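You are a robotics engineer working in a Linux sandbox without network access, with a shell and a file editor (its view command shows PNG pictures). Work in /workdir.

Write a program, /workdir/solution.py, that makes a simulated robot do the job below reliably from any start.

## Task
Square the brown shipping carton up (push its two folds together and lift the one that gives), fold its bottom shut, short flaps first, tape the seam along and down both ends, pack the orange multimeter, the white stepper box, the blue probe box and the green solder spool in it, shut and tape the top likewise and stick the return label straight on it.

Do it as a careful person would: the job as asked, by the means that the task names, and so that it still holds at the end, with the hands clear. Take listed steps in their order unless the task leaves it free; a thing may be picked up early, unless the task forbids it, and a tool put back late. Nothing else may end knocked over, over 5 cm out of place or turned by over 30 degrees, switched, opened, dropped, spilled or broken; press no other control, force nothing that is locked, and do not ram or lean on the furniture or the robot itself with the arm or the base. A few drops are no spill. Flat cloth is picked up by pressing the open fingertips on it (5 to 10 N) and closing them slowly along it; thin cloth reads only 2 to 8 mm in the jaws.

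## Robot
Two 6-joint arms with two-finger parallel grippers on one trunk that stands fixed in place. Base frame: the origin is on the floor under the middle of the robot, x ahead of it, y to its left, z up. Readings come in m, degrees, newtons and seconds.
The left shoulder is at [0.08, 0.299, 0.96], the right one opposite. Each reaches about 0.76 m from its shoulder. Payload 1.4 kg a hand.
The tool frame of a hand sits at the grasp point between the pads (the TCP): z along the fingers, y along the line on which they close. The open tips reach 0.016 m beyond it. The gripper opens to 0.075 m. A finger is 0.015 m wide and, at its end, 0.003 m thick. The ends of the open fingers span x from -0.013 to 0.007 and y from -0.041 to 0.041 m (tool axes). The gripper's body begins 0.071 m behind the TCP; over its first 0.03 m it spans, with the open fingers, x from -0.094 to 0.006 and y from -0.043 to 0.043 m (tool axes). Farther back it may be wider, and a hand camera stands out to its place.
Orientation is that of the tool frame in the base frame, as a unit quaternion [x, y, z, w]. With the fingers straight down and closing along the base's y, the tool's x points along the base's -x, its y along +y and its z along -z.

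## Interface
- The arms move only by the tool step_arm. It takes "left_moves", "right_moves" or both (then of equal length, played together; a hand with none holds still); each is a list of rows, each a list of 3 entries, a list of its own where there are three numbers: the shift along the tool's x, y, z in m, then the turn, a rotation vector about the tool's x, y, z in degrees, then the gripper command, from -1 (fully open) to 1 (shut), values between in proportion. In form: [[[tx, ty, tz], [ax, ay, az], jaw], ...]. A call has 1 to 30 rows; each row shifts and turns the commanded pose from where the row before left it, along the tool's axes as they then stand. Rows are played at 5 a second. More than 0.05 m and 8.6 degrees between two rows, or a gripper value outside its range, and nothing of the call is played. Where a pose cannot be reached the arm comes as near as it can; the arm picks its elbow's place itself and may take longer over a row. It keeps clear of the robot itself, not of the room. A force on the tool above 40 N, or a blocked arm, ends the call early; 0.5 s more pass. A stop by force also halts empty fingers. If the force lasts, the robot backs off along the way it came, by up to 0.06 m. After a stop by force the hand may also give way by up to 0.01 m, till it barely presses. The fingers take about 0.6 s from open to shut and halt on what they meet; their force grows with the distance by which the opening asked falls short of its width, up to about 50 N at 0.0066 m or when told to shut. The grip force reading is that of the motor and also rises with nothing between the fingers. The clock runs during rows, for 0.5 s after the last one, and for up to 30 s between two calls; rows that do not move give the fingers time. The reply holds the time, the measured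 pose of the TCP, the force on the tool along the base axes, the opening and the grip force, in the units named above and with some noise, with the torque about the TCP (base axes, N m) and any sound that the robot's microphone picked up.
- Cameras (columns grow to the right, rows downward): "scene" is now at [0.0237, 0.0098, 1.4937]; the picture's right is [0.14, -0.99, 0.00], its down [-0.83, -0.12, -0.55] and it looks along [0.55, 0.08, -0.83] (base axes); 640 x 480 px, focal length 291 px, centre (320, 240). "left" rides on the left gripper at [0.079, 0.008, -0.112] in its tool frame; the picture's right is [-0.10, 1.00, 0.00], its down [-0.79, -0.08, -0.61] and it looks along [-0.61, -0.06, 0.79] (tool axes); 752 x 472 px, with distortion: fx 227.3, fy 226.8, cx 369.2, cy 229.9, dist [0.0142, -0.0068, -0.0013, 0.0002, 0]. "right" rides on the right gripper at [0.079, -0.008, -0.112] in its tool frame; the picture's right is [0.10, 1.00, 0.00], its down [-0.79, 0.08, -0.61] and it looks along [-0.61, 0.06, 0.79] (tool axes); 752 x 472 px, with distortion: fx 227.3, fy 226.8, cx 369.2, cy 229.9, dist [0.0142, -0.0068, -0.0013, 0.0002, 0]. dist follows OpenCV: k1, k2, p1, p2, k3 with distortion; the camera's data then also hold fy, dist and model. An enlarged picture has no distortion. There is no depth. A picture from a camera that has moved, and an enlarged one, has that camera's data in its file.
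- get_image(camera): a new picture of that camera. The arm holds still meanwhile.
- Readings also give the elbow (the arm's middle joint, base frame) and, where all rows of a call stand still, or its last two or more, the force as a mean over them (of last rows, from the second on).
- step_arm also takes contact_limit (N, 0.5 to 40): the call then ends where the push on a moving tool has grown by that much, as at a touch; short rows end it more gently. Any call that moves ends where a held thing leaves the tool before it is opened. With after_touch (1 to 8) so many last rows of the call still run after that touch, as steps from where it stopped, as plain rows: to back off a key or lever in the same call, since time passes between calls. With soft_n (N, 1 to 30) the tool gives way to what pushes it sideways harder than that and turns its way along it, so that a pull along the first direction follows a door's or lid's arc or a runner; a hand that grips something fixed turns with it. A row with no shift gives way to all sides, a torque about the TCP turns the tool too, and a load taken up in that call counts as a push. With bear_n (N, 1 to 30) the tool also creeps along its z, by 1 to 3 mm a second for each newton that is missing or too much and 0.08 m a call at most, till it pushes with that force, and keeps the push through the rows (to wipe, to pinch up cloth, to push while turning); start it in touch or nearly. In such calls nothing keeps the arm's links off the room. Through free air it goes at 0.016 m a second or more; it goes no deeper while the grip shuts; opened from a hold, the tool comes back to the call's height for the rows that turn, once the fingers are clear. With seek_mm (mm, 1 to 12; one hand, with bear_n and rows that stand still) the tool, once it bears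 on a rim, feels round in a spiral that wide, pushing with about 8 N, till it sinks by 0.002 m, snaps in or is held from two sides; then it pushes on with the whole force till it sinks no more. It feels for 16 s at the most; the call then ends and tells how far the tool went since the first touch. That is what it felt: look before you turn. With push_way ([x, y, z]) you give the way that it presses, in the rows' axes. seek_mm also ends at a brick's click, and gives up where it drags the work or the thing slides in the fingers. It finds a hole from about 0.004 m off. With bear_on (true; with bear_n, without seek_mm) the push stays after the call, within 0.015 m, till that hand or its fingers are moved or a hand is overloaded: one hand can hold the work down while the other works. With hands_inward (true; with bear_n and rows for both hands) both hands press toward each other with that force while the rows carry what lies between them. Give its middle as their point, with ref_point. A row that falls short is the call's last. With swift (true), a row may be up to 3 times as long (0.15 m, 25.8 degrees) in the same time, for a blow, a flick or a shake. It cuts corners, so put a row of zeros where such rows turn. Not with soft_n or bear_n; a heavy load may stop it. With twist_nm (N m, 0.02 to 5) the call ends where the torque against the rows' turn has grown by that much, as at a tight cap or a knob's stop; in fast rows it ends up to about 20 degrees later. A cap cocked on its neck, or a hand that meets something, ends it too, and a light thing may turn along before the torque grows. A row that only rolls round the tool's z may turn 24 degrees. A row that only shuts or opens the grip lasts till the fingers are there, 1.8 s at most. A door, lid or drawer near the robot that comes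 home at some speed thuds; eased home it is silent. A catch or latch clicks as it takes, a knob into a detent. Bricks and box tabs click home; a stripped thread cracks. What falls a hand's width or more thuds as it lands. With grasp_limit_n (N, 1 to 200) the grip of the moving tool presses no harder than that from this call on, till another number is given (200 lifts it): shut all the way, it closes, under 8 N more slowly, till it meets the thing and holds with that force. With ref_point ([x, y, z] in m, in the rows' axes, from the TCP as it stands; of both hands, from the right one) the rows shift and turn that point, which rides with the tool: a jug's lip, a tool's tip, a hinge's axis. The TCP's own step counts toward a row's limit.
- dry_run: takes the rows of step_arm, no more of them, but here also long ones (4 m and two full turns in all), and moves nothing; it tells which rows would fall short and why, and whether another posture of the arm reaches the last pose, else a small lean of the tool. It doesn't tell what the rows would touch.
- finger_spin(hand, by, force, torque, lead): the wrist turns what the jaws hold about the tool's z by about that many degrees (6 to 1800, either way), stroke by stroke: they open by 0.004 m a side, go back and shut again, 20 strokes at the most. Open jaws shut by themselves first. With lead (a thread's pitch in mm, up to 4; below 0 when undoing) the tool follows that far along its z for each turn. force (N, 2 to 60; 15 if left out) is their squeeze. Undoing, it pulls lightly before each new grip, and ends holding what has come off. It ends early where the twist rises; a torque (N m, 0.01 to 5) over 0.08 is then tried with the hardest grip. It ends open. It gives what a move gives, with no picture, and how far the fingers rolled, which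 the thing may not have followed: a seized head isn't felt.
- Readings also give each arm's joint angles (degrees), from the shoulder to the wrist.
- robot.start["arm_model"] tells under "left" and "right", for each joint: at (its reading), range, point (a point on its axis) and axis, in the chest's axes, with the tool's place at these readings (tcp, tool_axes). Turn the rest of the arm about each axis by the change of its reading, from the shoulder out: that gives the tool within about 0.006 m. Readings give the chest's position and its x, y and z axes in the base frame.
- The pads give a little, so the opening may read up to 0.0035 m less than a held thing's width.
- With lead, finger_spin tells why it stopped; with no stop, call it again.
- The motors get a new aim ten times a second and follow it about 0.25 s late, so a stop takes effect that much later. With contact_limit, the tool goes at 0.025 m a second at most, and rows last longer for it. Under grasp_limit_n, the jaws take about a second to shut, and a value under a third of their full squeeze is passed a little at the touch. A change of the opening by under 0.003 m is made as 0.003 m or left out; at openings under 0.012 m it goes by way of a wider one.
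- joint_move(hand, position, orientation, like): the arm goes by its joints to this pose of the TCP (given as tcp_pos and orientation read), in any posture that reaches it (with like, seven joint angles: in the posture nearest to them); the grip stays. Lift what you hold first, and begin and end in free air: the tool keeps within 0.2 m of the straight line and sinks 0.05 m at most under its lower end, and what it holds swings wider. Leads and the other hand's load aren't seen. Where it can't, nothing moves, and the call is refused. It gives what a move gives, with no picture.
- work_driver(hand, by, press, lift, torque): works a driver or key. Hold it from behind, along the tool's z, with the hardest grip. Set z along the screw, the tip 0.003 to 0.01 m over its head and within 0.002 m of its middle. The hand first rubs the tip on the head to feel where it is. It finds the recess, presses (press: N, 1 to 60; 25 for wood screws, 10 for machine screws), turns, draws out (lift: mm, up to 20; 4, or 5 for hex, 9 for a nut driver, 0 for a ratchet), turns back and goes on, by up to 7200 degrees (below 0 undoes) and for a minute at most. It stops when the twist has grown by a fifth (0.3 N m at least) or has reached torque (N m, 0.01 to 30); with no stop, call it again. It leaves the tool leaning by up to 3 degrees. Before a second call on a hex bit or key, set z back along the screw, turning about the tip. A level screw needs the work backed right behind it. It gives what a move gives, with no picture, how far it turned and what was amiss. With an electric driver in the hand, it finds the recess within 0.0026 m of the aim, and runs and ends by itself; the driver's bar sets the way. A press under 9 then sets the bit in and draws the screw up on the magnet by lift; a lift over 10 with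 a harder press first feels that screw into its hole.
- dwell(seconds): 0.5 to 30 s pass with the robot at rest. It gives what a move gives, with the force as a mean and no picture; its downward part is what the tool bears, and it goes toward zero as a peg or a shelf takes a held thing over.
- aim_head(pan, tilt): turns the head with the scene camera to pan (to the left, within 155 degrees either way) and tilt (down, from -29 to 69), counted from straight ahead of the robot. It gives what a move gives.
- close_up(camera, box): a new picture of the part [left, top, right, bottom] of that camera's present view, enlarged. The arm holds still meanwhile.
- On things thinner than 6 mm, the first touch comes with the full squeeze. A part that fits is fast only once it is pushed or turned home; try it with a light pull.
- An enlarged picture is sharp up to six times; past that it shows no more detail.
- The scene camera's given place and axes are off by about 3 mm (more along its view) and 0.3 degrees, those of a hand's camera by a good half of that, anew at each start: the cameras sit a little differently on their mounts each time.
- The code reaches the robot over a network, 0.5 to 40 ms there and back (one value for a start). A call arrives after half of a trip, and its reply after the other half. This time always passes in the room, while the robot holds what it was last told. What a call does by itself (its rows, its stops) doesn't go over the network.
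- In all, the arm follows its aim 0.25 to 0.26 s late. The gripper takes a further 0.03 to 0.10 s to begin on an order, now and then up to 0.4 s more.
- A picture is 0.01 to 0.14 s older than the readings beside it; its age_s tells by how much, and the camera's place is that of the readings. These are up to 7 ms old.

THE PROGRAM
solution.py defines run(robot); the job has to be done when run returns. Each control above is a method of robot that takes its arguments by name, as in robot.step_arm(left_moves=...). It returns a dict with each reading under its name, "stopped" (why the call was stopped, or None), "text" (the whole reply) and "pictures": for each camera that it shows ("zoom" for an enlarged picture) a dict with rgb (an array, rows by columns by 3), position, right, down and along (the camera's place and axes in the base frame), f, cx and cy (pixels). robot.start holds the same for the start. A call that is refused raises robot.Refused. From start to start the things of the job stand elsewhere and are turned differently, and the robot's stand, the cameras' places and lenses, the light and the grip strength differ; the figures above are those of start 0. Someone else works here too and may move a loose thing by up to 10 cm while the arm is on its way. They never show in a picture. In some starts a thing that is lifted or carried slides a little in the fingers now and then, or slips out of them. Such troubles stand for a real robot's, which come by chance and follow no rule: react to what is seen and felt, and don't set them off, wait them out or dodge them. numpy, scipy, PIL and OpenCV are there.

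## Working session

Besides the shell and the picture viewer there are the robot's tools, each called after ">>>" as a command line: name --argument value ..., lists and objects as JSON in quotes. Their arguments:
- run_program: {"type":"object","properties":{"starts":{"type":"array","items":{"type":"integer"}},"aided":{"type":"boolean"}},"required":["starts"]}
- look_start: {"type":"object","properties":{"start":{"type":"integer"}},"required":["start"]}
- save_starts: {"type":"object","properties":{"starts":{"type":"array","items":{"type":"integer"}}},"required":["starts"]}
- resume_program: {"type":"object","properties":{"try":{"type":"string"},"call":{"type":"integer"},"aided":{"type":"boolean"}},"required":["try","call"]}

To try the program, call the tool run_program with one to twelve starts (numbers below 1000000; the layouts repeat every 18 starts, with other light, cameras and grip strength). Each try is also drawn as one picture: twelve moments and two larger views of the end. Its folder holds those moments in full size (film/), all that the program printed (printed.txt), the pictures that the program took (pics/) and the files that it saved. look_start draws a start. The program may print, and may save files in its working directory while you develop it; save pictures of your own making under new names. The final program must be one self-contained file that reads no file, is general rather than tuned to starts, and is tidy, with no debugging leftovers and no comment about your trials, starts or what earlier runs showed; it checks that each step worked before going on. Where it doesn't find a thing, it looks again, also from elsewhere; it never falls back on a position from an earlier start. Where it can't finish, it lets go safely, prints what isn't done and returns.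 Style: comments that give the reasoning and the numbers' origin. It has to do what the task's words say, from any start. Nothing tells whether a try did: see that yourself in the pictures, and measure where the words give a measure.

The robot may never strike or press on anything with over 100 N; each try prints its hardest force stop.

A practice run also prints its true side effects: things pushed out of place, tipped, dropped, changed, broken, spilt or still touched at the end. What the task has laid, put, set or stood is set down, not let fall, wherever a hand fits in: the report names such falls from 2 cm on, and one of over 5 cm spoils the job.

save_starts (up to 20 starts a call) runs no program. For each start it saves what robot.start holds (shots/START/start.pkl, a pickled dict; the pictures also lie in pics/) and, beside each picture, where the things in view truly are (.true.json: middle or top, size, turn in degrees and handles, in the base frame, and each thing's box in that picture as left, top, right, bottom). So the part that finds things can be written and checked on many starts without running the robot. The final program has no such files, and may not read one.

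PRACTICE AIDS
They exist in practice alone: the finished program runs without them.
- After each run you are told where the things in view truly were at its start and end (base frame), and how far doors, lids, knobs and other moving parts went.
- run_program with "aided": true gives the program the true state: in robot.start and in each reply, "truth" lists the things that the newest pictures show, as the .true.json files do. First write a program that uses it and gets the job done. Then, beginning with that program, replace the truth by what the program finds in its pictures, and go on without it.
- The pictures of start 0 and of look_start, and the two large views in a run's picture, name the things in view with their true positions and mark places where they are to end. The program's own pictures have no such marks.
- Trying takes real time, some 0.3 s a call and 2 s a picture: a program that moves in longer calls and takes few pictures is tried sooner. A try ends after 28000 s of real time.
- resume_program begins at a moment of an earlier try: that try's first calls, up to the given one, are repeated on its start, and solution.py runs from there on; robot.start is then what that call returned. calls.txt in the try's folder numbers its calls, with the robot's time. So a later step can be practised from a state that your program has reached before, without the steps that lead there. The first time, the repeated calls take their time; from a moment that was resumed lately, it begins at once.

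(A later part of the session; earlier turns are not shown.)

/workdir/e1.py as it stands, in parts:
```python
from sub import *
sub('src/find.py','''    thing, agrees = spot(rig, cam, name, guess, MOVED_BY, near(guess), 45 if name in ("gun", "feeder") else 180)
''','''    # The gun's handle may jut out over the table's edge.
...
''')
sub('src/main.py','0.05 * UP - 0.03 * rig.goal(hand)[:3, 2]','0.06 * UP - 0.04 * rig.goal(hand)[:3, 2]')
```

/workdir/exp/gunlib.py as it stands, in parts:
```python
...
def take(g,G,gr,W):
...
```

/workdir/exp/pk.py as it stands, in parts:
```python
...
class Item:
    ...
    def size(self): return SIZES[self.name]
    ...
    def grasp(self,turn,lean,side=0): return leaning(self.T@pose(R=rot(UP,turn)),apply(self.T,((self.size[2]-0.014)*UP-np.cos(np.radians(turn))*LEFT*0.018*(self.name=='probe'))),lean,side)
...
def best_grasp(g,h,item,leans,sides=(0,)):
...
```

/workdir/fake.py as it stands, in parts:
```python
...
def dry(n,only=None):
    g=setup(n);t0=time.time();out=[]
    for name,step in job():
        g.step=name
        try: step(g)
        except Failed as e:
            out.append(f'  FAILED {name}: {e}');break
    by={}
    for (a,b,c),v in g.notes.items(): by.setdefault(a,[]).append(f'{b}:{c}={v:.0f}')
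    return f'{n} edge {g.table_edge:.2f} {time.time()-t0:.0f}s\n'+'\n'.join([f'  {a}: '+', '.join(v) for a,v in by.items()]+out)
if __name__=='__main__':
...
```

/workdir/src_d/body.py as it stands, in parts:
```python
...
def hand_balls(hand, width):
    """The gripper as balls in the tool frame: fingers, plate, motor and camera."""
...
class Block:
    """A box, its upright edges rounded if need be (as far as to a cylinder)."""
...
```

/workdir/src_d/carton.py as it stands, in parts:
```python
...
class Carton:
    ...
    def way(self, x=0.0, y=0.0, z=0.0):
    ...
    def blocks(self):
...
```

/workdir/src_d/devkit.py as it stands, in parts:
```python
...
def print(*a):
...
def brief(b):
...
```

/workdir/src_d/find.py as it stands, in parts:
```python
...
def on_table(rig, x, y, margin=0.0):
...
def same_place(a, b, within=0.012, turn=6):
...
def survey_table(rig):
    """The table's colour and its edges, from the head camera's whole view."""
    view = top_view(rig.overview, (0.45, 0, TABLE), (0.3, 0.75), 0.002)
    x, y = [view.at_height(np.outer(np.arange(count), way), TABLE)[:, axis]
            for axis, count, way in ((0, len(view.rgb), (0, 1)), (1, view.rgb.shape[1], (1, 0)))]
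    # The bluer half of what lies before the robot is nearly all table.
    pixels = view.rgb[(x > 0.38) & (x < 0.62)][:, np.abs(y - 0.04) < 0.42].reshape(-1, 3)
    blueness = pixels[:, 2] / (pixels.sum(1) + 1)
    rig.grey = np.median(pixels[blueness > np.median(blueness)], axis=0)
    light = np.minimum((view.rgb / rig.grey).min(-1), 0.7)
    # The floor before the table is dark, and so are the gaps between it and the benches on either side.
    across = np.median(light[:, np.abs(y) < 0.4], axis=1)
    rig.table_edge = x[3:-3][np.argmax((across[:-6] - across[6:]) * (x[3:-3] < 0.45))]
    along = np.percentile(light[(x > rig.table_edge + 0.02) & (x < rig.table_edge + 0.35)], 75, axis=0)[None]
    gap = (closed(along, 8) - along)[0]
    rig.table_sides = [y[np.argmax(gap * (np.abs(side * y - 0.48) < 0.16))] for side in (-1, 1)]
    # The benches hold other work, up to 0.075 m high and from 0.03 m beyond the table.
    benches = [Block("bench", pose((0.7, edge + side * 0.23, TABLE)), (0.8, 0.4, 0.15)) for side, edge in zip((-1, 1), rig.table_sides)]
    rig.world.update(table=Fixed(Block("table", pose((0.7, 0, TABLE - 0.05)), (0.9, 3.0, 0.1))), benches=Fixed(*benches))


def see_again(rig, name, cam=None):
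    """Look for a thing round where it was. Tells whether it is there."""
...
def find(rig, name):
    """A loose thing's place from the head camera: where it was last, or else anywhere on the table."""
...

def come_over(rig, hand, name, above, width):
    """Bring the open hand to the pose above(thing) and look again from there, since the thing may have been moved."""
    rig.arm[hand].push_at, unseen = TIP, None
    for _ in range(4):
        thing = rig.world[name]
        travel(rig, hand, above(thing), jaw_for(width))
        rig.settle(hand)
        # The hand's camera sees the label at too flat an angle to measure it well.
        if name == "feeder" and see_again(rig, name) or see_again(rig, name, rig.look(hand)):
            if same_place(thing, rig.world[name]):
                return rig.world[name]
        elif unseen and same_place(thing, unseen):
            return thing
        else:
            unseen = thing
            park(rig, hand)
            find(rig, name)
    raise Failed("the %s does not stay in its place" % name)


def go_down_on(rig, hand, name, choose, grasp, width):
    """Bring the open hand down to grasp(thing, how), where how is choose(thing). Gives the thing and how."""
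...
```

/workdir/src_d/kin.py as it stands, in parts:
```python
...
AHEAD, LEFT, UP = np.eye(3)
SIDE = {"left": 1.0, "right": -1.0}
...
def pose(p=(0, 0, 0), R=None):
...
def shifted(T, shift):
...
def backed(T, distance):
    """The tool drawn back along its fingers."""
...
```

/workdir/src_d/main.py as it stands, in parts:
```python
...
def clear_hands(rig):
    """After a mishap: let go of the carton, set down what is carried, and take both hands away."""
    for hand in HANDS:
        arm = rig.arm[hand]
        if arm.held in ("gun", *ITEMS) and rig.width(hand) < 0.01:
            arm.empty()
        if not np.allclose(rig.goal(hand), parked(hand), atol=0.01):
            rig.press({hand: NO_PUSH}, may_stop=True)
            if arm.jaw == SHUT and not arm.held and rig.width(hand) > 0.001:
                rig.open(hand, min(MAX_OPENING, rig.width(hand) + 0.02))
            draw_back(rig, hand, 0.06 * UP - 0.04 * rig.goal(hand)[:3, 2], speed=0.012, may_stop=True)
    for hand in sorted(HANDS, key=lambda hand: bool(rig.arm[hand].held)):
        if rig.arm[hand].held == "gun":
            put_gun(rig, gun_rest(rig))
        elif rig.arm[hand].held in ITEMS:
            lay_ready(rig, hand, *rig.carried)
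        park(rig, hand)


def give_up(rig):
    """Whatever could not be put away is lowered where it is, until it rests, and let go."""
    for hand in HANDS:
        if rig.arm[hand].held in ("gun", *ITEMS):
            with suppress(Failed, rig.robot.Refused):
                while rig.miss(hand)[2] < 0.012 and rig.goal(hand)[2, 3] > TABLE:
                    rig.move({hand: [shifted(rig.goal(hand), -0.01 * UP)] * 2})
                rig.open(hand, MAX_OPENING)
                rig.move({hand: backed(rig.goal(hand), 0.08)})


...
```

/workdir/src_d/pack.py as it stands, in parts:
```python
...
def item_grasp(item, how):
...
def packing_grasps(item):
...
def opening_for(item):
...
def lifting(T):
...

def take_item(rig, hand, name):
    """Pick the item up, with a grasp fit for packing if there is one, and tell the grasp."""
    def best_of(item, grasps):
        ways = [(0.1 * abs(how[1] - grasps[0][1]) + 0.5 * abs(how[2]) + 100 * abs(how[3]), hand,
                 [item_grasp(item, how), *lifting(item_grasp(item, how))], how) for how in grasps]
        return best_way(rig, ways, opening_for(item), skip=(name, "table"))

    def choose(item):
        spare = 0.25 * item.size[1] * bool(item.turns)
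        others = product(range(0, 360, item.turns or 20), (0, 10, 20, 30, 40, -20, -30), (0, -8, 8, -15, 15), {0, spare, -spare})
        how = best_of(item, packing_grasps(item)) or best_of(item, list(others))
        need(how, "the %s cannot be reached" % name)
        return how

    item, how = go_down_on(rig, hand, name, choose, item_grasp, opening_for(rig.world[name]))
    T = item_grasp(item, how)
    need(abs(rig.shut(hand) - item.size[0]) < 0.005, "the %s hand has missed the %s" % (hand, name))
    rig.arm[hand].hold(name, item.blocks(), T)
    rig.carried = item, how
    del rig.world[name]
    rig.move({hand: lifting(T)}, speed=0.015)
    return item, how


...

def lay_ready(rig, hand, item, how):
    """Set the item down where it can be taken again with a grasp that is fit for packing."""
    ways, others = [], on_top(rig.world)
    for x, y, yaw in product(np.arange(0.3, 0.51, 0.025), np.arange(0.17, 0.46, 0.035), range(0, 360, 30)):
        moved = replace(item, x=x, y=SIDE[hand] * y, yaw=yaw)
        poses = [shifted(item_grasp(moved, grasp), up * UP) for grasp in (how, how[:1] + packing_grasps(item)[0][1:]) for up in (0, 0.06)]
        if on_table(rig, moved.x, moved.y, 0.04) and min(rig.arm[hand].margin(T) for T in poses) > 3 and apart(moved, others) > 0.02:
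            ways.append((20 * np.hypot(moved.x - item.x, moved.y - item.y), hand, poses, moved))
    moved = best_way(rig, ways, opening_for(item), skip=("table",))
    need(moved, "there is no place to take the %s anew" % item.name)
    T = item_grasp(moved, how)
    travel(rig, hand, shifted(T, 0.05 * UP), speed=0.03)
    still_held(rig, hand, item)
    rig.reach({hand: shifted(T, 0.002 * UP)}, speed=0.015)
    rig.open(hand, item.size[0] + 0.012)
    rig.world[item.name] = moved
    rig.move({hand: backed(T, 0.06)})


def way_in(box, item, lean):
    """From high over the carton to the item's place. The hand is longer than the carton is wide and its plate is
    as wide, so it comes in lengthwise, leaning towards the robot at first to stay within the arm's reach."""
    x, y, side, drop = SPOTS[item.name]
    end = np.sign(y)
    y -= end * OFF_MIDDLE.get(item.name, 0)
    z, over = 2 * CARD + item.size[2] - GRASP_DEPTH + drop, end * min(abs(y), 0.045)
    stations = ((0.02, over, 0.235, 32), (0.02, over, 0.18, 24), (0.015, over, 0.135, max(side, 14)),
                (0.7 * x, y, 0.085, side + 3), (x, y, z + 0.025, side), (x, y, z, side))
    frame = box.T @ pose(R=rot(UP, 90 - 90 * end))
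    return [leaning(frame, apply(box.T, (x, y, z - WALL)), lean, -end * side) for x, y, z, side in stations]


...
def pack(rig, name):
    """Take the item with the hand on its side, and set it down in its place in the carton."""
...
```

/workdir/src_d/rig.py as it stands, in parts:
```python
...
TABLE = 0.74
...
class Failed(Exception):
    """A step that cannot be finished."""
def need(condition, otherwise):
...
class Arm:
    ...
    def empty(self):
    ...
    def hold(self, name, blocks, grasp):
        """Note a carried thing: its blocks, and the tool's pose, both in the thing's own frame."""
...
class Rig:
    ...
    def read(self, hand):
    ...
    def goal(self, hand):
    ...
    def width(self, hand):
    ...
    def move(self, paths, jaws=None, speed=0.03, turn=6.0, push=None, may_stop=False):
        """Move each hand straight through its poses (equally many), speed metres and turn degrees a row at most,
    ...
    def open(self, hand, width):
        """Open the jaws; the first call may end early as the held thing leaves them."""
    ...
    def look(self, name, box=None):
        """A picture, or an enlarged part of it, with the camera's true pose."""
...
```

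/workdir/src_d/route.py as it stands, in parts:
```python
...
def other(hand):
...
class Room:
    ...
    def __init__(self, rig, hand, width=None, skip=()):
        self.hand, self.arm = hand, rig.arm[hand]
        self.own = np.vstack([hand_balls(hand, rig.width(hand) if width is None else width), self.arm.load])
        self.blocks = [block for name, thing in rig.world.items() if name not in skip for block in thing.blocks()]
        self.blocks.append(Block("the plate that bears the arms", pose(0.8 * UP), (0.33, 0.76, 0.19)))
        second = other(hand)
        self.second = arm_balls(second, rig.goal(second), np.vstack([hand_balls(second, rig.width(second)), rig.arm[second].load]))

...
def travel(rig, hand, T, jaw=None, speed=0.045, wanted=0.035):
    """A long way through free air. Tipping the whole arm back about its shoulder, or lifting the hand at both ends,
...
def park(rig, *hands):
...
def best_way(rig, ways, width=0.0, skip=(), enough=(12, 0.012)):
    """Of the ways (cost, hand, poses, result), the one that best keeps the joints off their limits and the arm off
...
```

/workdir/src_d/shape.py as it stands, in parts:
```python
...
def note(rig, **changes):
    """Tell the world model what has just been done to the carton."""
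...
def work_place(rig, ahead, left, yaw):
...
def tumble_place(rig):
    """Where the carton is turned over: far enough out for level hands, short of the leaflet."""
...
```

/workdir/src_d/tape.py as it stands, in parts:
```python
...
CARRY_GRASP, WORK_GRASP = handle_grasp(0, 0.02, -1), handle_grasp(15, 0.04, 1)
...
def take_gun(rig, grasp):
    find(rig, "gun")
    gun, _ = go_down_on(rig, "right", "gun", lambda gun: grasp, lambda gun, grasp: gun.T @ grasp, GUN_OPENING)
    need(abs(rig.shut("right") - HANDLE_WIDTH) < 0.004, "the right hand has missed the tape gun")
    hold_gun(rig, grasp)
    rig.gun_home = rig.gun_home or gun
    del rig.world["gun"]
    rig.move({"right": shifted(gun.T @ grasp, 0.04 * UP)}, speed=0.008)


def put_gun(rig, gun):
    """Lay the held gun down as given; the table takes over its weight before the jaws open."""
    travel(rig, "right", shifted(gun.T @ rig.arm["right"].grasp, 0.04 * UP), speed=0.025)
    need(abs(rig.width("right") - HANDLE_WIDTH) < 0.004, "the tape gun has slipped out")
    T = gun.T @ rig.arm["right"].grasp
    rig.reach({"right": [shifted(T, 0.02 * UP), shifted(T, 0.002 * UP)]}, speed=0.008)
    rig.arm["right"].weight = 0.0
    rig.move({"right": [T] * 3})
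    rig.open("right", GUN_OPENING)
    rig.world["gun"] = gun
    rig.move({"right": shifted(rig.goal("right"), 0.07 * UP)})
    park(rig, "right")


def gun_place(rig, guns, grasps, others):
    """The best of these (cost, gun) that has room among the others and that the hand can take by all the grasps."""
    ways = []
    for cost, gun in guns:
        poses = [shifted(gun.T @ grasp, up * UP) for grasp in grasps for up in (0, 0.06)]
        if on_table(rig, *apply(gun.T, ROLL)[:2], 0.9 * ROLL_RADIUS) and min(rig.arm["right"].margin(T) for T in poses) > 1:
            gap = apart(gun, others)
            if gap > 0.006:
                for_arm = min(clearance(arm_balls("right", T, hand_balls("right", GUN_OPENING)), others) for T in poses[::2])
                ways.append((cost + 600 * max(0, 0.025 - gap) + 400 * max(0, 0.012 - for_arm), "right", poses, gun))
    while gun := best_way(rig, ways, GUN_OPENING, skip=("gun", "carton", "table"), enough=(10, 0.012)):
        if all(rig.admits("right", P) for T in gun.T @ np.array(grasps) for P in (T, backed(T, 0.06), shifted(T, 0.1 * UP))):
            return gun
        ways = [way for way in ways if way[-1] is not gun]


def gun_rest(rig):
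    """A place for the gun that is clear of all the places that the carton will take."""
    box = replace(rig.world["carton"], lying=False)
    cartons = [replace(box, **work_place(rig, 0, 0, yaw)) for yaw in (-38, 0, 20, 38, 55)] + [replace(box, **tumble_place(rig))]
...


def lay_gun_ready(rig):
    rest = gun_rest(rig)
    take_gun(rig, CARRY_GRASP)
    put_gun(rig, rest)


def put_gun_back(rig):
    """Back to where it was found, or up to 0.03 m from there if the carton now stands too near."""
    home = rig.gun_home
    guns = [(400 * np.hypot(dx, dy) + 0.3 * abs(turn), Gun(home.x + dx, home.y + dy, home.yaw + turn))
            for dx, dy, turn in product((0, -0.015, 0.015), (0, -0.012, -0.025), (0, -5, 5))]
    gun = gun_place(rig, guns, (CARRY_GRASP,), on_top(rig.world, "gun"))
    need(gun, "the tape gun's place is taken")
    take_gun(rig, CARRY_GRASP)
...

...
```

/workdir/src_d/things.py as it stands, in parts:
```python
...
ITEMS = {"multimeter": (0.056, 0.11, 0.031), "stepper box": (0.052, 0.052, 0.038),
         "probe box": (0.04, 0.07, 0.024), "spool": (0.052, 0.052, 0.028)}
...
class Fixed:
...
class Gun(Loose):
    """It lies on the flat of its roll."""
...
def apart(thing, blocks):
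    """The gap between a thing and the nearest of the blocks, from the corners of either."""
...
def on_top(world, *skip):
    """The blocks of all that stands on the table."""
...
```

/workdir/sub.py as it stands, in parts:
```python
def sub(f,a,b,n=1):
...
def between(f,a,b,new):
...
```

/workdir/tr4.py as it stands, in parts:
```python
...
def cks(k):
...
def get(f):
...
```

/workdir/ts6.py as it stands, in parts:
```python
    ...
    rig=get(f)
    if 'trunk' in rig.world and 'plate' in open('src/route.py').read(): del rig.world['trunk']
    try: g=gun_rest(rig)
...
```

View /workdir/pics/m.png

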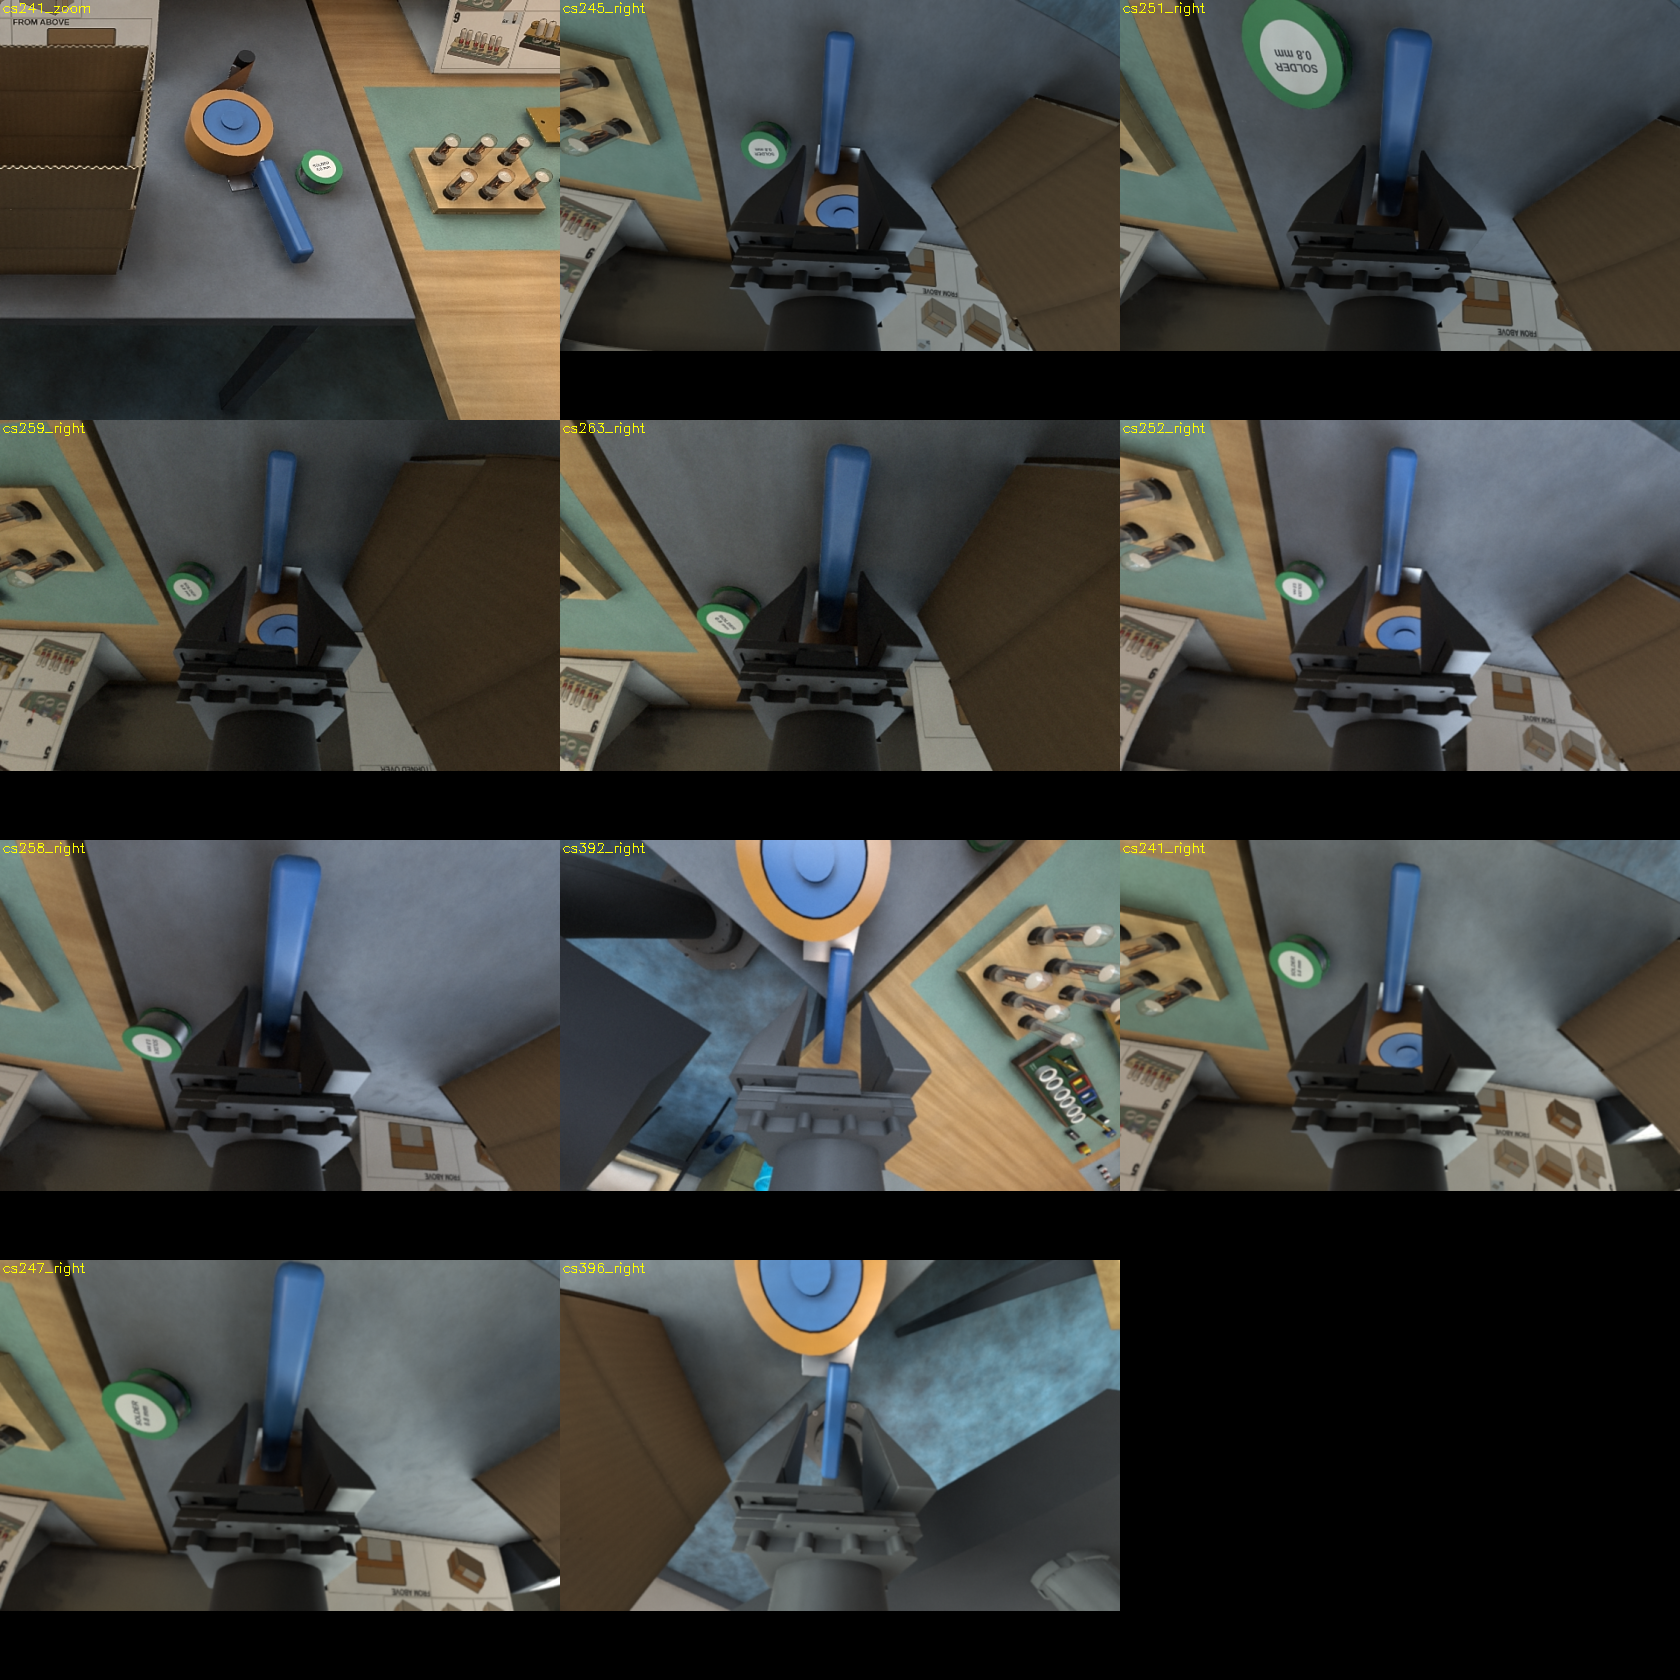

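```bash
cd /workdir && grep -n "put_gun\|gun_rest\|rig.carried\|lay_ready" src/*.py | grep -v "^src/devkit"; python3 - <<'E'
from sub import *
f='src/find.py'
sub(f,'''    # The benches hold other work, up to 0.075 m high and from 0.03 m beyond the table.
    benches = [Block("bench", pose((0.7, edge + side * 0.23, TABLE)), (0.8, 0.4, 0.15)) for side, edge in zip((-1, 1), rig.table_sides)]
''','''    # The benches hold other work: up to 0.045 m high from 0.035 m beyond the table, and up to 0.076 m from 0.065 m on.
    benches = [Block("bench", pose((0.7, edge + side * (0.2 + beyond), TABLE)), (0.8, 0.4, 2 * height))
               for side, edge in zip((-1, 1), rig.table_sides) for beyond, height in ((0.035, 0.045), (0.065, 0.076))]
''')
sub(f,'''def come_over(''','''def look_beside(rig, hand):
    """The same for the items round a hand that is at work, whose arm may hide them from the head."""
    for name in ITEMS:
        if name in rig.world and SIDE[hand] * rig.world[name].y > 0 and not see_again(rig, name):
            see_again(rig, name, rig.look(hand))


def come_over(''')
f='src/tape.py'
sub(f,'''    rig.gun_home = rig.gun_home or gun
''','''    rig.gun_home, rig.carried = rig.gun_home or gun, (gun, grasp)
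''')
sub(f,'''    """Lay the held gun down as given; the table takes over its weight before the jaws open."""
    travel(rig, "right", shifted(gun.T @ rig.arm["right"].grasp, 0.04 * UP), speed=0.025)
''','''    """Lay the held gun down as given or, if something has been put there meanwhile, in another place of rest, or else
    where it was taken from. The table takes over its weight before the jaws open."""
    for arrived in (False, True):
        look_beside(rig, "right")
        taken = not gun or apart(gun, on_top(rig.world, "carton")) < 0.001
        if taken:
            gun = gun_rest(rig) or rig.carried[0]
        if taken or not arrived:
            travel(rig, "right", shifted(gun.T @ rig.arm["right"].grasp, 0.04 * UP), speed=0.025)
''')
between(f,'def gun_rest(rig):','def put_gun_back','''def carton_places(rig):
    """The blocks of the carton in all the places that it will take."""
    box = replace(rig.world["carton"], lying=False)
    places = [work_place(rig, 0, 0, yaw) for yaw in (-38, 0, 20, 38, 55)] + [tumble_place(rig)]
    return [block for place in places for block in replace(box, **place).blocks()]


def gun_rest(rig, *ignored):
    """A place for the gun out of the carton's way, or None."""
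    yaws = -100, -85, -70, -56, -46, 40, 52, 64, 76, 88
    guns = [(0.0, Gun(*place)) for place in product(np.arange(0.26, 0.51, 0.02), np.arange(-0.54, -0.17, 0.02), yaws)]
    return gun_place(rig, guns, (CARRY_GRASP, WORK_GRASP), on_top(rig.world, "gun", "carton", *ignored) + carton_places(rig), ignored)


''')
sub(f,'def gun_place(rig, guns, grasps, others):','def gun_place(rig, guns, grasps, others, ignored=()):')
sub(f,'skip=("gun", "carton", "table"), enough','skip=("gun", "carton", "table", *ignored), enough')
f='src/pack.py'
between(f,'def lay_ready(','    T = item_grasp(moved, how)\n    travel','''def ready_place(rig, hand, item, how, reserved=()):
    """A place for the held item, off the reserved blocks, where it can be taken with a grasp that is fit for packing."""
    ways, others = [], on_top(rig.world)
    for x, y, yaw in product(np.arange(0.3, 0.61, 0.025), np.arange(0.17, 0.5, 0.025), range(0, 360, 30)):
        moved = replace(item, x=x, y=SIDE[hand] * y, yaw=yaw)
        if on_table(rig, x, moved.y, 0.035) and apart(moved, others) > 0.015 and (not reserved or apart(moved, reserved) > 0.03):
            T = item_grasp(moved, how)
            ways.append((20 * np.hypot(x - item.x, moved.y - item.y), hand, [T, shifted(T, 0.05 * UP), backed(T, 0.06)], moved))
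    while moved := best_way(rig, ways, opening_for(item), skip=("table",)):
        # Jaws that are wider than need be leave some room for the error in setting it down.
        if best_grasp(rig, hand, moved, packing_grasps(item), opening_for(item) + 0.012):
            return moved
        ways = [way for way in ways if not same_place(way[-1], moved, 0.001, 1 if item.turns else 360)]


def lay_ready(rig, hand, item, how, reserved=()):
    """Set the held item down in such a place, or else where it was."""
    moved = ready_place(rig, hand, item, how, reserved) or item
''')
sub(f,'''def take_item(rig, hand, name):
    """Pick the item up, with a grasp fit for packing if there is one, and tell the grasp."""
    def best_of(item, grasps):
        ways = [(0.1 * abs(how[1] - grasps[0][1]) + 0.5 * abs(how[2]) + 100 * abs(how[3]), hand,
                 [item_grasp(item, how), *lifting(item_grasp(item, how))], how) for how in grasps]
        return best_way(rig, ways, opening_for(item), skip=(name, "table"))

    def choose(item):
        spare = 0.25 * item.size[1] * bool(item.turns)
        others = product(range(0, 360, item.turns or 20), (0, 10, 20, 30, 40, -20, -30), (0, -8, 8, -15, 15), {0, spare, -spare})
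        how = best_of(item, packing_grasps(item)) or best_of(item, list(others))
        need(how, "the %s cannot be reached" % name)
        return how

    item, how = go_down_on(rig, hand, name, choose, item_grasp, opening_for(rig.world[name]))
''','''def best_grasp(rig, hand, item, grasps, opening):
    ways = [(0.1 * abs(how[1] - grasps[0][1]) + 0.5 * abs(how[2]) + 100 * abs(how[3]), hand,
             [item_grasp(item, how), *lifting(item_grasp(item, how))], how) for how in grasps]
    return best_way(rig, ways, opening, skip=(item.name, "table"))


def choose_grasp(rig, hand, item):
    """One that is fit for packing if there is room for it, or else any other."""
    spare = 0.25 * item.size[1] * bool(item.turns)
    others = product(range(0, 360, item.turns or 20), (0, 10, 20, 30, 40, -20, -30), (0, -8, 8, -15, 15), {0, spare, -spare})
    for grasps in (packing_grasps(item), list(others)):
        if how := best_grasp(rig, hand, item, grasps, opening_for(item)):
            return how
    raise Failed("the %s cannot be reached" % item.name)


def take_item(rig, hand, name):
    """Pick the item up. Gives it with the grasp."""
    item, how = go_down_on(rig, hand, name, partial(choose_grasp, rig, hand), item_grasp, opening_for(rig.world[name]))
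''')
sub(f,'def way_in(','''def lay_gun_ready(rig):
    """If the spool takes the only room that there is for the gun, it is set aside first."""
    if not gun_rest(rig):
        rest = gun_rest(rig, "spool")
        need(rest, "there is no free place for the tape gun")
        lay_ready(rig, "right", *take_item(rig, "right", "spool"), rest.blocks() + carton_places(rig))
        park(rig, "right")
    take_gun(rig, CARRY_GRASP)
    put_gun(rig)
    need(rig.world["gun"] is not rig.carried[0], "the tape gun's place has been taken")


def way_in(''')
sub('src/tape.py','def put_gun(rig, gun):','def put_gun(rig, gun=None):')
sub('src/tape.py','''    """Lay the held gun down as given or, if something has been put there meanwhile, in another place of rest, or else
    where it was taken from.''','''    """Lay the held gun down as given. If no place is given, or something has been put there meanwhile, it goes to a
    place of rest, or else back.''')
f='src/main.py'
sub(f,'put_gun(rig, gun_rest(rig))','put_gun(rig)')
sub(f,'''    """Whatever could not be put away is lowered where it is, until it rests, and let go."""''','''    """Whatever could not be put away is lowered, over the place that it came from if need be, until it rests."""''')
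sub(f,'''            with suppress(Failed, rig.robot.Refused):
''','''            with suppress(Failed, rig.robot.Refused):
                if not on_table(rig, *rig.goal(hand)[:2, 3], 0.05):
                    rig.move({hand: shifted(rig.goal(hand), (rig.carried[0].T - rig.goal(hand))[:3, 3] * (1, 1, 0))}, speed=0.01)
''')
E
grep -n "put_gun\|gun_rest" src/tape.py; grep -n "def tape_seam" -A45 src/tape.py; grep -n "def admits" -A14 src/rig.py; grep -n "carried" src/rig.py
```

```text
src/main.py:68:            put_gun(rig, gun_rest(rig))
src/main.py:70:            lay_ready(rig, hand, *rig.carried)
src/main.py:101:            ("lay the label on", lay_label), ("press the label down", press_label), ("put the tape gun back", put_gun_back)]
src/pack.py:53:    rig.carried = item, how
src/pack.py:63:def lay_ready(rig, hand, item, how):
src/pack.py:148:        lay_ready(rig, hand, item, how)
src/tape.py:68:def put_gun(rig, gun):
src/tape.py:98:def gun_rest(rig):
src/tape.py:111:    rest = gun_rest(rig)
src/tape.py:113:    put_gun(rig, rest)
src/tape.py:116:def put_gun_back(rig):
src/tape.py:124:    put_gun(rig, gun)
src/tape.py:227:        put_gun(rig, gun_rest(rig))
68:def put_gun(rig, gun=None):
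75:            gun = gun_rest(rig) or rig.carried[0]
112:def gun_rest(rig, *ignored):
119:def put_gun_back(rig):
127:    put_gun(rig, gun)
230:        put_gun(rig, gun_rest(rig))
221:def tape_seam(rig):
222-    """The tape takes from about 4 N on. A faulty strip is covered with another, pressed harder."""
223-    for force in (7.0, 8.0, 9.0):
224-        bring_back(rig, 0.025)
225-        if rig.arm["right"].margin(find(rig, "gun").T @ WORK_GRASP) < 0:
226-            lay_gun_ready(rig)
227-        take_gun(rig, WORK_GRASP)
228-        raise_gun(rig)
229-        whole = draw_strip(rig, force)
230-        put_gun(rig, gun_rest(rig))
231-        box = see_carton(rig, "far", "near")
232-        if whole and min(box.far, box.near) > 75:
233-            note(rig, far=90.0, near=90.0)
234-            return
235-        print("the strip of tape is not whole")
236-    raise Failed("the tape does not hold")
284:    def admits(self, hand, T):
285-        """Whether the robot, which keeps its own distance from its body, lets the tool come to T and 0.012 m nearer."""
286-        step = inv(self.arm[hand].aim) @ links(hand, self.arm[hand].joints_for(shifted(T, -0.012 * AHEAD)))[-1]
287-        text = self.robot.dry_run(**{hand + "_moves": [[step[:3, 3].tolist(), rotvec(step[:3, :3]).tolist(), self.arm[hand].jaw]]})["text"]
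288-        return not ("robot's body" in text and "no clear posture" in text)
289-
290-    def shift_frame(self, shift):
291-        """Count all places from now on as this much farther along the base's axes."""
292-        self.offset = self.offset + shift
293-        for arm in self.arm.values():
294-            arm.base, arm.goal = arm.base + shift, pose(shift) @ arm.goal
295-
296-    def press(self, pushes, rows=3, **options):
297-        """Stay in place and change the forces that the hands exert."""
298-        return self.move({h: [self.goal(h)] * rows for h in pushes}, push=pushes, **options)
83:        """Note a carried thing: its blocks, and the tool's pose, both in the thing's own frame."""
132:        self.place = self.gun_home = self.carried = self.label_side = None
```

```bash
cd /workdir && python3 - <<'E'
from sub import *
sub('src/route.py','''        self.own = np.vstack([hand_balls(hand, rig.width(hand) if width is None else width), self.arm.load])
''','''        self.own = np.vstack([hand_balls(hand, rig.width(hand) if width is None else width)] + [self.arm.load] * (self.arm.held not in skip))
''')
sub('src/tape.py','        put_gun(rig, gun_rest(rig))\n','        put_gun(rig)\n')
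sub('src/pack.py','''    if not gun_rest(rig):
        rest = gun_rest(rig, "spool")''','''    if not (rest := gun_rest(rig)):
        rest = gun_rest(rig, "spool")''')
sub('src/pack.py','''    put_gun(rig)
''','''    put_gun(rig, rest)
''')
sub('src/route.py','''        self.own = np.vstack([hand_balls(hand, rig.width(hand) if width is None else width)] + [self.arm.load] * (self.arm.held not in skip))
''','''        load = [self.arm.load] * (self.arm.held not in skip)
        self.own = np.vstack([hand_balls(hand, rig.width(hand) if width is None else width), *load])
''')
E
grep -n "skip=" src/*.py | cut -c1-60,100-170 | grep -v devkit | grep -E "gun|label|name"; ./d.sh 'FROM, UNTIL, TRIES, VERBOSE = None, 1, 2, True'; python3 tv3.py; cat > tv4.py <<'E'
from tv1 import *
import sys,time,copy as cp
def rebench(rig):
    rig.world['benches']=Fixed(*[Block("bench", pose((0.7, edge + side * (0.2 + beyond), TABLE)), (0.8, 0.4, 2 * height)) for side, edge in zip((-1, 1), rig.table_sides) for beyond, height in ((0.035, 0.045), (0.065, 0.076))])
def aside(rig,reserved=()):
    item=rig.world['spool']; how=choose_grasp(rig,'right',item)
    if how in packing_grasps(item) and not reserved: return 'ok'
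    rig.arm['right'].hold('spool',item.blocks(),item_grasp(item,how)); del rig.world['spool']
    moved=ready_place(rig,'right',item,how,reserved); rig.arm['right'].empty(); rig.world['spool']=moved or item
    return 'relay' if moved else 'NOPLACE'
rng=np.random.default_rng(int(sys.argv[1]))
for lay in map(int,sys.argv[2].split(',')):
    f=dict(cks(3))[lay]
    for k in range(int(sys.argv[3])):
        rig=get(f); rebench(rig); sp=rig.world['spool']; t0=time.time(); out=[]
        while k:
            a,d=rng.uniform(0,7),rng.uniform(0.05,0.1); m=replace(sp,x=sp.x+d*np.cos(a),y=sp.y+d*np.sin(a))
            if on_table(rig,m.x,m.y,0.025) and apart(m,on_top(rig.world,'spool'))>0.008: rig.world['spool']=sp=m; break
        try:
            rest=gun_rest(rig)
            if not rest:
                rest=gun_rest(rig,'spool'); out.append('pre:'+aside(rig,rest.blocks()+carton_places(rig)))
            rig.world['gun']=rest; note(rig,lying=False,under=90,**work_place(rig,-0.005,0.015,37.0)); out.append(aside(rig))
        except Failed as e: out.append('FAIL '+str(e))
        print(lay,f'{sp.x:.2f},{sp.y:.2f}',*out,f'{time.time()-t0:.0f}s',end=' | ',flush=True)
    print()
E
(timeout 150 python3 tv4.py 1 4,0,17,1 6 > /tmp/a.txt 2>&1 & timeout 150 python3 tv4.py 2 2,9,3,14,12 5 > /tmp/b.txt 2>&1; wait); cat /tmp/a.txt /tmp/b.txt
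```

```text
src/label.py:63:        chosen.append(best_way(rig, ways, 0.))
src/label.py:102:    style = best_way(rig, ways, skip=("cart
src/tape.py:99:    while gun := best_way(rig, ways, GUN_OPENgnored), enough=(10, 0.012)):
runs/142_start40/ck_3.pkl
0.294 [np.float64(-0.3820000000000001), np.float64(0.5840000000000001)] {'leaflet': '(0.660 0.107 -1.4)', 'carton': '(0.430 -0.001 -0.4) sk-6.3 f0 n0', 'gun': '(0.414 -0.231 5.2)', 'feeder': '(0.631 0.423 -21.4)', 'multimeter': '(0.401 0.386 -13.6)', 'stepper box': '(0.371 0.502 33.5)', 'probe box': '(0.525 0.433 -85.7)', 'spool': '(0.363 -0.358 0.0)'}
gun True (0.321 -0.178 -46.9)
spool True (0.369 -0.351 0.0)
0 39 -14 | 20 31 -17 | 40 26 -17 | 60 22 -17 | 80 20 -11 | 100 21 -10 | 120 25 -11 | 140 31 -17 | 160 37 -8 | 180 36 -10 | 200 15 -10 | 220 -8 6 | 240 -33 11 | 260 -60 20 | 280 -38 5 | 300 -12 -4 | 320 11 -17 | 340 32 -17 | 
without gun [-14, -17, -17, -9, 5, 20, 20, 20, 20, 20, 20, 20, 20, 20, 5, -4, -17, -17]
without benches [6, -5, -10, -17, -11, -10, -11, -17, -8, -10, -10, 6, 11, 20, 20, 20, 20, 16]
4 0.36,-0.36 ok 2s | 4 0.32,-0.30 ok 2s | 4 0.32,-0.30 ok 2s | 4 0.40,-0.30 ok 2s | 4 0.37,-0.30 ok 2s | 4 0.44,-0.32 ok 2s | 
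0 0.49,-0.35 ok 3s | 0 0.44,-0.39 ok 3s | 0 0.44,-0.38 ok 3s | 0 0.56,-0.33 ok 3s | 0 0.44,-0.36 ok 3s | 0 0.56,-0.38 ok 3s | 
17 0.49,-0.34 ok 2s | 17 0.57,-0.35 ok 2s | 17 0.48,-0.29 ok 2s | 17 0.56,-0.34 ok 2s | 17 0.54,-0.36 ok 2s | 17 0.43,-0.30 ok 2s | 
1 0.48,-0.50 ok 5s | 1 0.44,-0.48 ok 5s | 1 0.54,-0.44 ok 5s | 1 0.41,-0.46 ok 5s | 1 0.53,-0.46 ok 6s | 1 0.47,-0.45 ok 5s | 
2 0.48,-0.36 ok 3s | 2 0.53,-0.39 ok 3s | 2 0.44,-0.40 ok 3s | 2 0.40,-0.35 ok 3s | 2 0.40,-0.34 ok 3s | 
9 0.48,-0.40 ok 3s | 9 0.55,-0.36 ok 3s | 9 0.42,-0.38 ok 3s | 9 0.42,-0.35 ok 3s | 9 0.57,-0.40 ok 3s | 
3 0.49,-0.50 ok 4s | 3 0.40,-0.51 ok 3s | 3 0.53,-0.46 ok 3s | 3 0.57,-0.50 ok 4s | 3 0.53,-0.46 ok 3s | 
14 0.52,-0.56 ok 4s | 14 0.61,-0.56 relay 5s | 14 0.43,-0.51 ok 3s | 14 0.46,-0.54 ok 4s | 14 0.54,-0.50 ok 4s | 
12 0.54,-0.44 ok 4s | 12 0.63,-0.42 ok 4s | 12 0.60,-0.39 ok 4s | 12 0.60,-0.41 ok 4s | 12 0.60,-0.42 ok 4s | 
```

```bash
cd /workdir && cat > tv5.py <<'E'
import sys
src=open('tv4.py').read().split('rng=')[0]; exec(src)
lay=int(sys.argv[1]); f=dict(cks(3))[lay]
if lay==4:
    for dx,dy in ((0,0),(0.01,0),(0.02,0.005),(-0.01,0.01)):
        rig=get(f); rebench(rig); rig.world['gun']=Gun(0.321,-0.178,-46.9); rig.world['spool']=replace(rig.world['spool'],x=0.369+dx,y=-0.351+dy)
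        note(rig,lying=False,under=90,**work_place(rig,-0.005,0.015,37.0)); t0=time.time()
        try: print(choose_grasp(rig,'right',rig.world['spool']),aside(rig),brief(rig.world['spool']),round(time.time()-t0))
        except Failed as e: print(e)
rig=get(f); side=rig.table_sides[0]; print(lay,side,rig.table_edge,rig.place)
for x in (0.33,0.37,0.40,0.43,0.46):
  for dy in (0.028,0.06,0.1,0.14):
    rig=get(f); rebench(rig); sp=rig.world['spool']=replace(rig.world['spool'],x=x+rig.table_edge-0.294,y=side+dy); out=[]
    if apart(sp,on_top(rig.world,'spool'))<0.005: continue
    try:
        rest=gun_rest(rig)
        if not rest:
            rest=gun_rest(rig,'spool'); out.append('pre:'+aside(rig,rest.blocks()+carton_places(rig)))
        rig.world['gun']=rest; note(rig,lying=False,under=90,**work_place(rig,-0.005,0.015,37.0)); out.append(aside(rig))
    except Failed as e: out.append('FAIL '+str(e))
    print(f'{sp.x:.2f},{sp.y:.2f}',*out,brief(rest)[:22] if rest else None,end=' | ',flush=True)
  print()
E
(timeout 150 python3 tv5.py 4 > /tmp/a.txt 2>&1 & timeout 150 python3 tv5.py 0 > /tmp/b.txt 2>&1; wait); cat /tmp/a.txt /tmp/b.txt
```

```text
(120, 20, 0, 0) relay (0.350 -0.320 0.0) 2
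(120, 20, 0, 0) relay (0.350 -0.320 0.0) 2
(120, 30, 0, 0) relay (0.350 -0.320 0.0) 3
(0, -12, 0, 0) ok (0.359 -0.341 0.0) 1
4 -0.38800000000000007 0.29400000000000015 (np.float64(0.445), -0.03)
0.33,-0.36 relay (0.280 -0.180 -46.0) | 0.33,-0.33 ok (0.300 -0.180 -46.0) | 0.33,-0.29 ok (0.500 -0.340 64.0) | 
0.37,-0.36 ok (0.500 -0.340 64.0) | 0.37,-0.33 ok (0.500 -0.340 64.0) | 0.37,-0.29 ok (0.500 -0.340 64.0) | 
0.40,-0.36 ok (0.500 -0.340 64.0) | 0.40,-0.33 ok (0.500 -0.340 64.0) | 0.40,-0.29 ok (0.500 -0.340 64.0) | 
0.43,-0.36 ok (0.280 -0.380 40.0) | 0.43,-0.33 ok (0.260 -0.180 -56.0) | 0.43,-0.29 ok (0.500 -0.340 64.0) | 
0.46,-0.36 ok (0.260 -0.180 -56.0) | 0.46,-0.33 ok (0.260 -0.200 -46.0) | 0.46,-0.29 ok (0.260 -0.180 -46.0) | 
0 -0.424 0.2919999999999999 (np.float64(0.445), -0.03)
0.33,-0.40 relay (0.260 -0.180 -46.0) | 0.33,-0.36 ok (0.300 -0.220 -46.0) | 0.33,-0.32 ok (0.380 -0.380 52.0) | 0.33,-0.28 ok (0.380 -0.380 52.0) | 
0.37,-0.40 ok (0.280 -0.380 40.0) | 0.37,-0.36 ok (0.440 -0.380 52.0) | 
0.40,-0.40 ok (0.280 -0.400 40.0) | 0.40,-0.36 ok (0.300 -0.380 52.0) | 
0.43,-0.40 ok (0.280 -0.400 40.0) | 0.43,-0.36 ok (0.280 -0.380 40.0) | 
0.46,-0.40 ok (0.260 -0.200 -56.0) | 0.46,-0.36 ok (0.260 -0.200 -56.0) | 0.46,-0.32 ok (0.260 -0.200 -56.0) | 
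```

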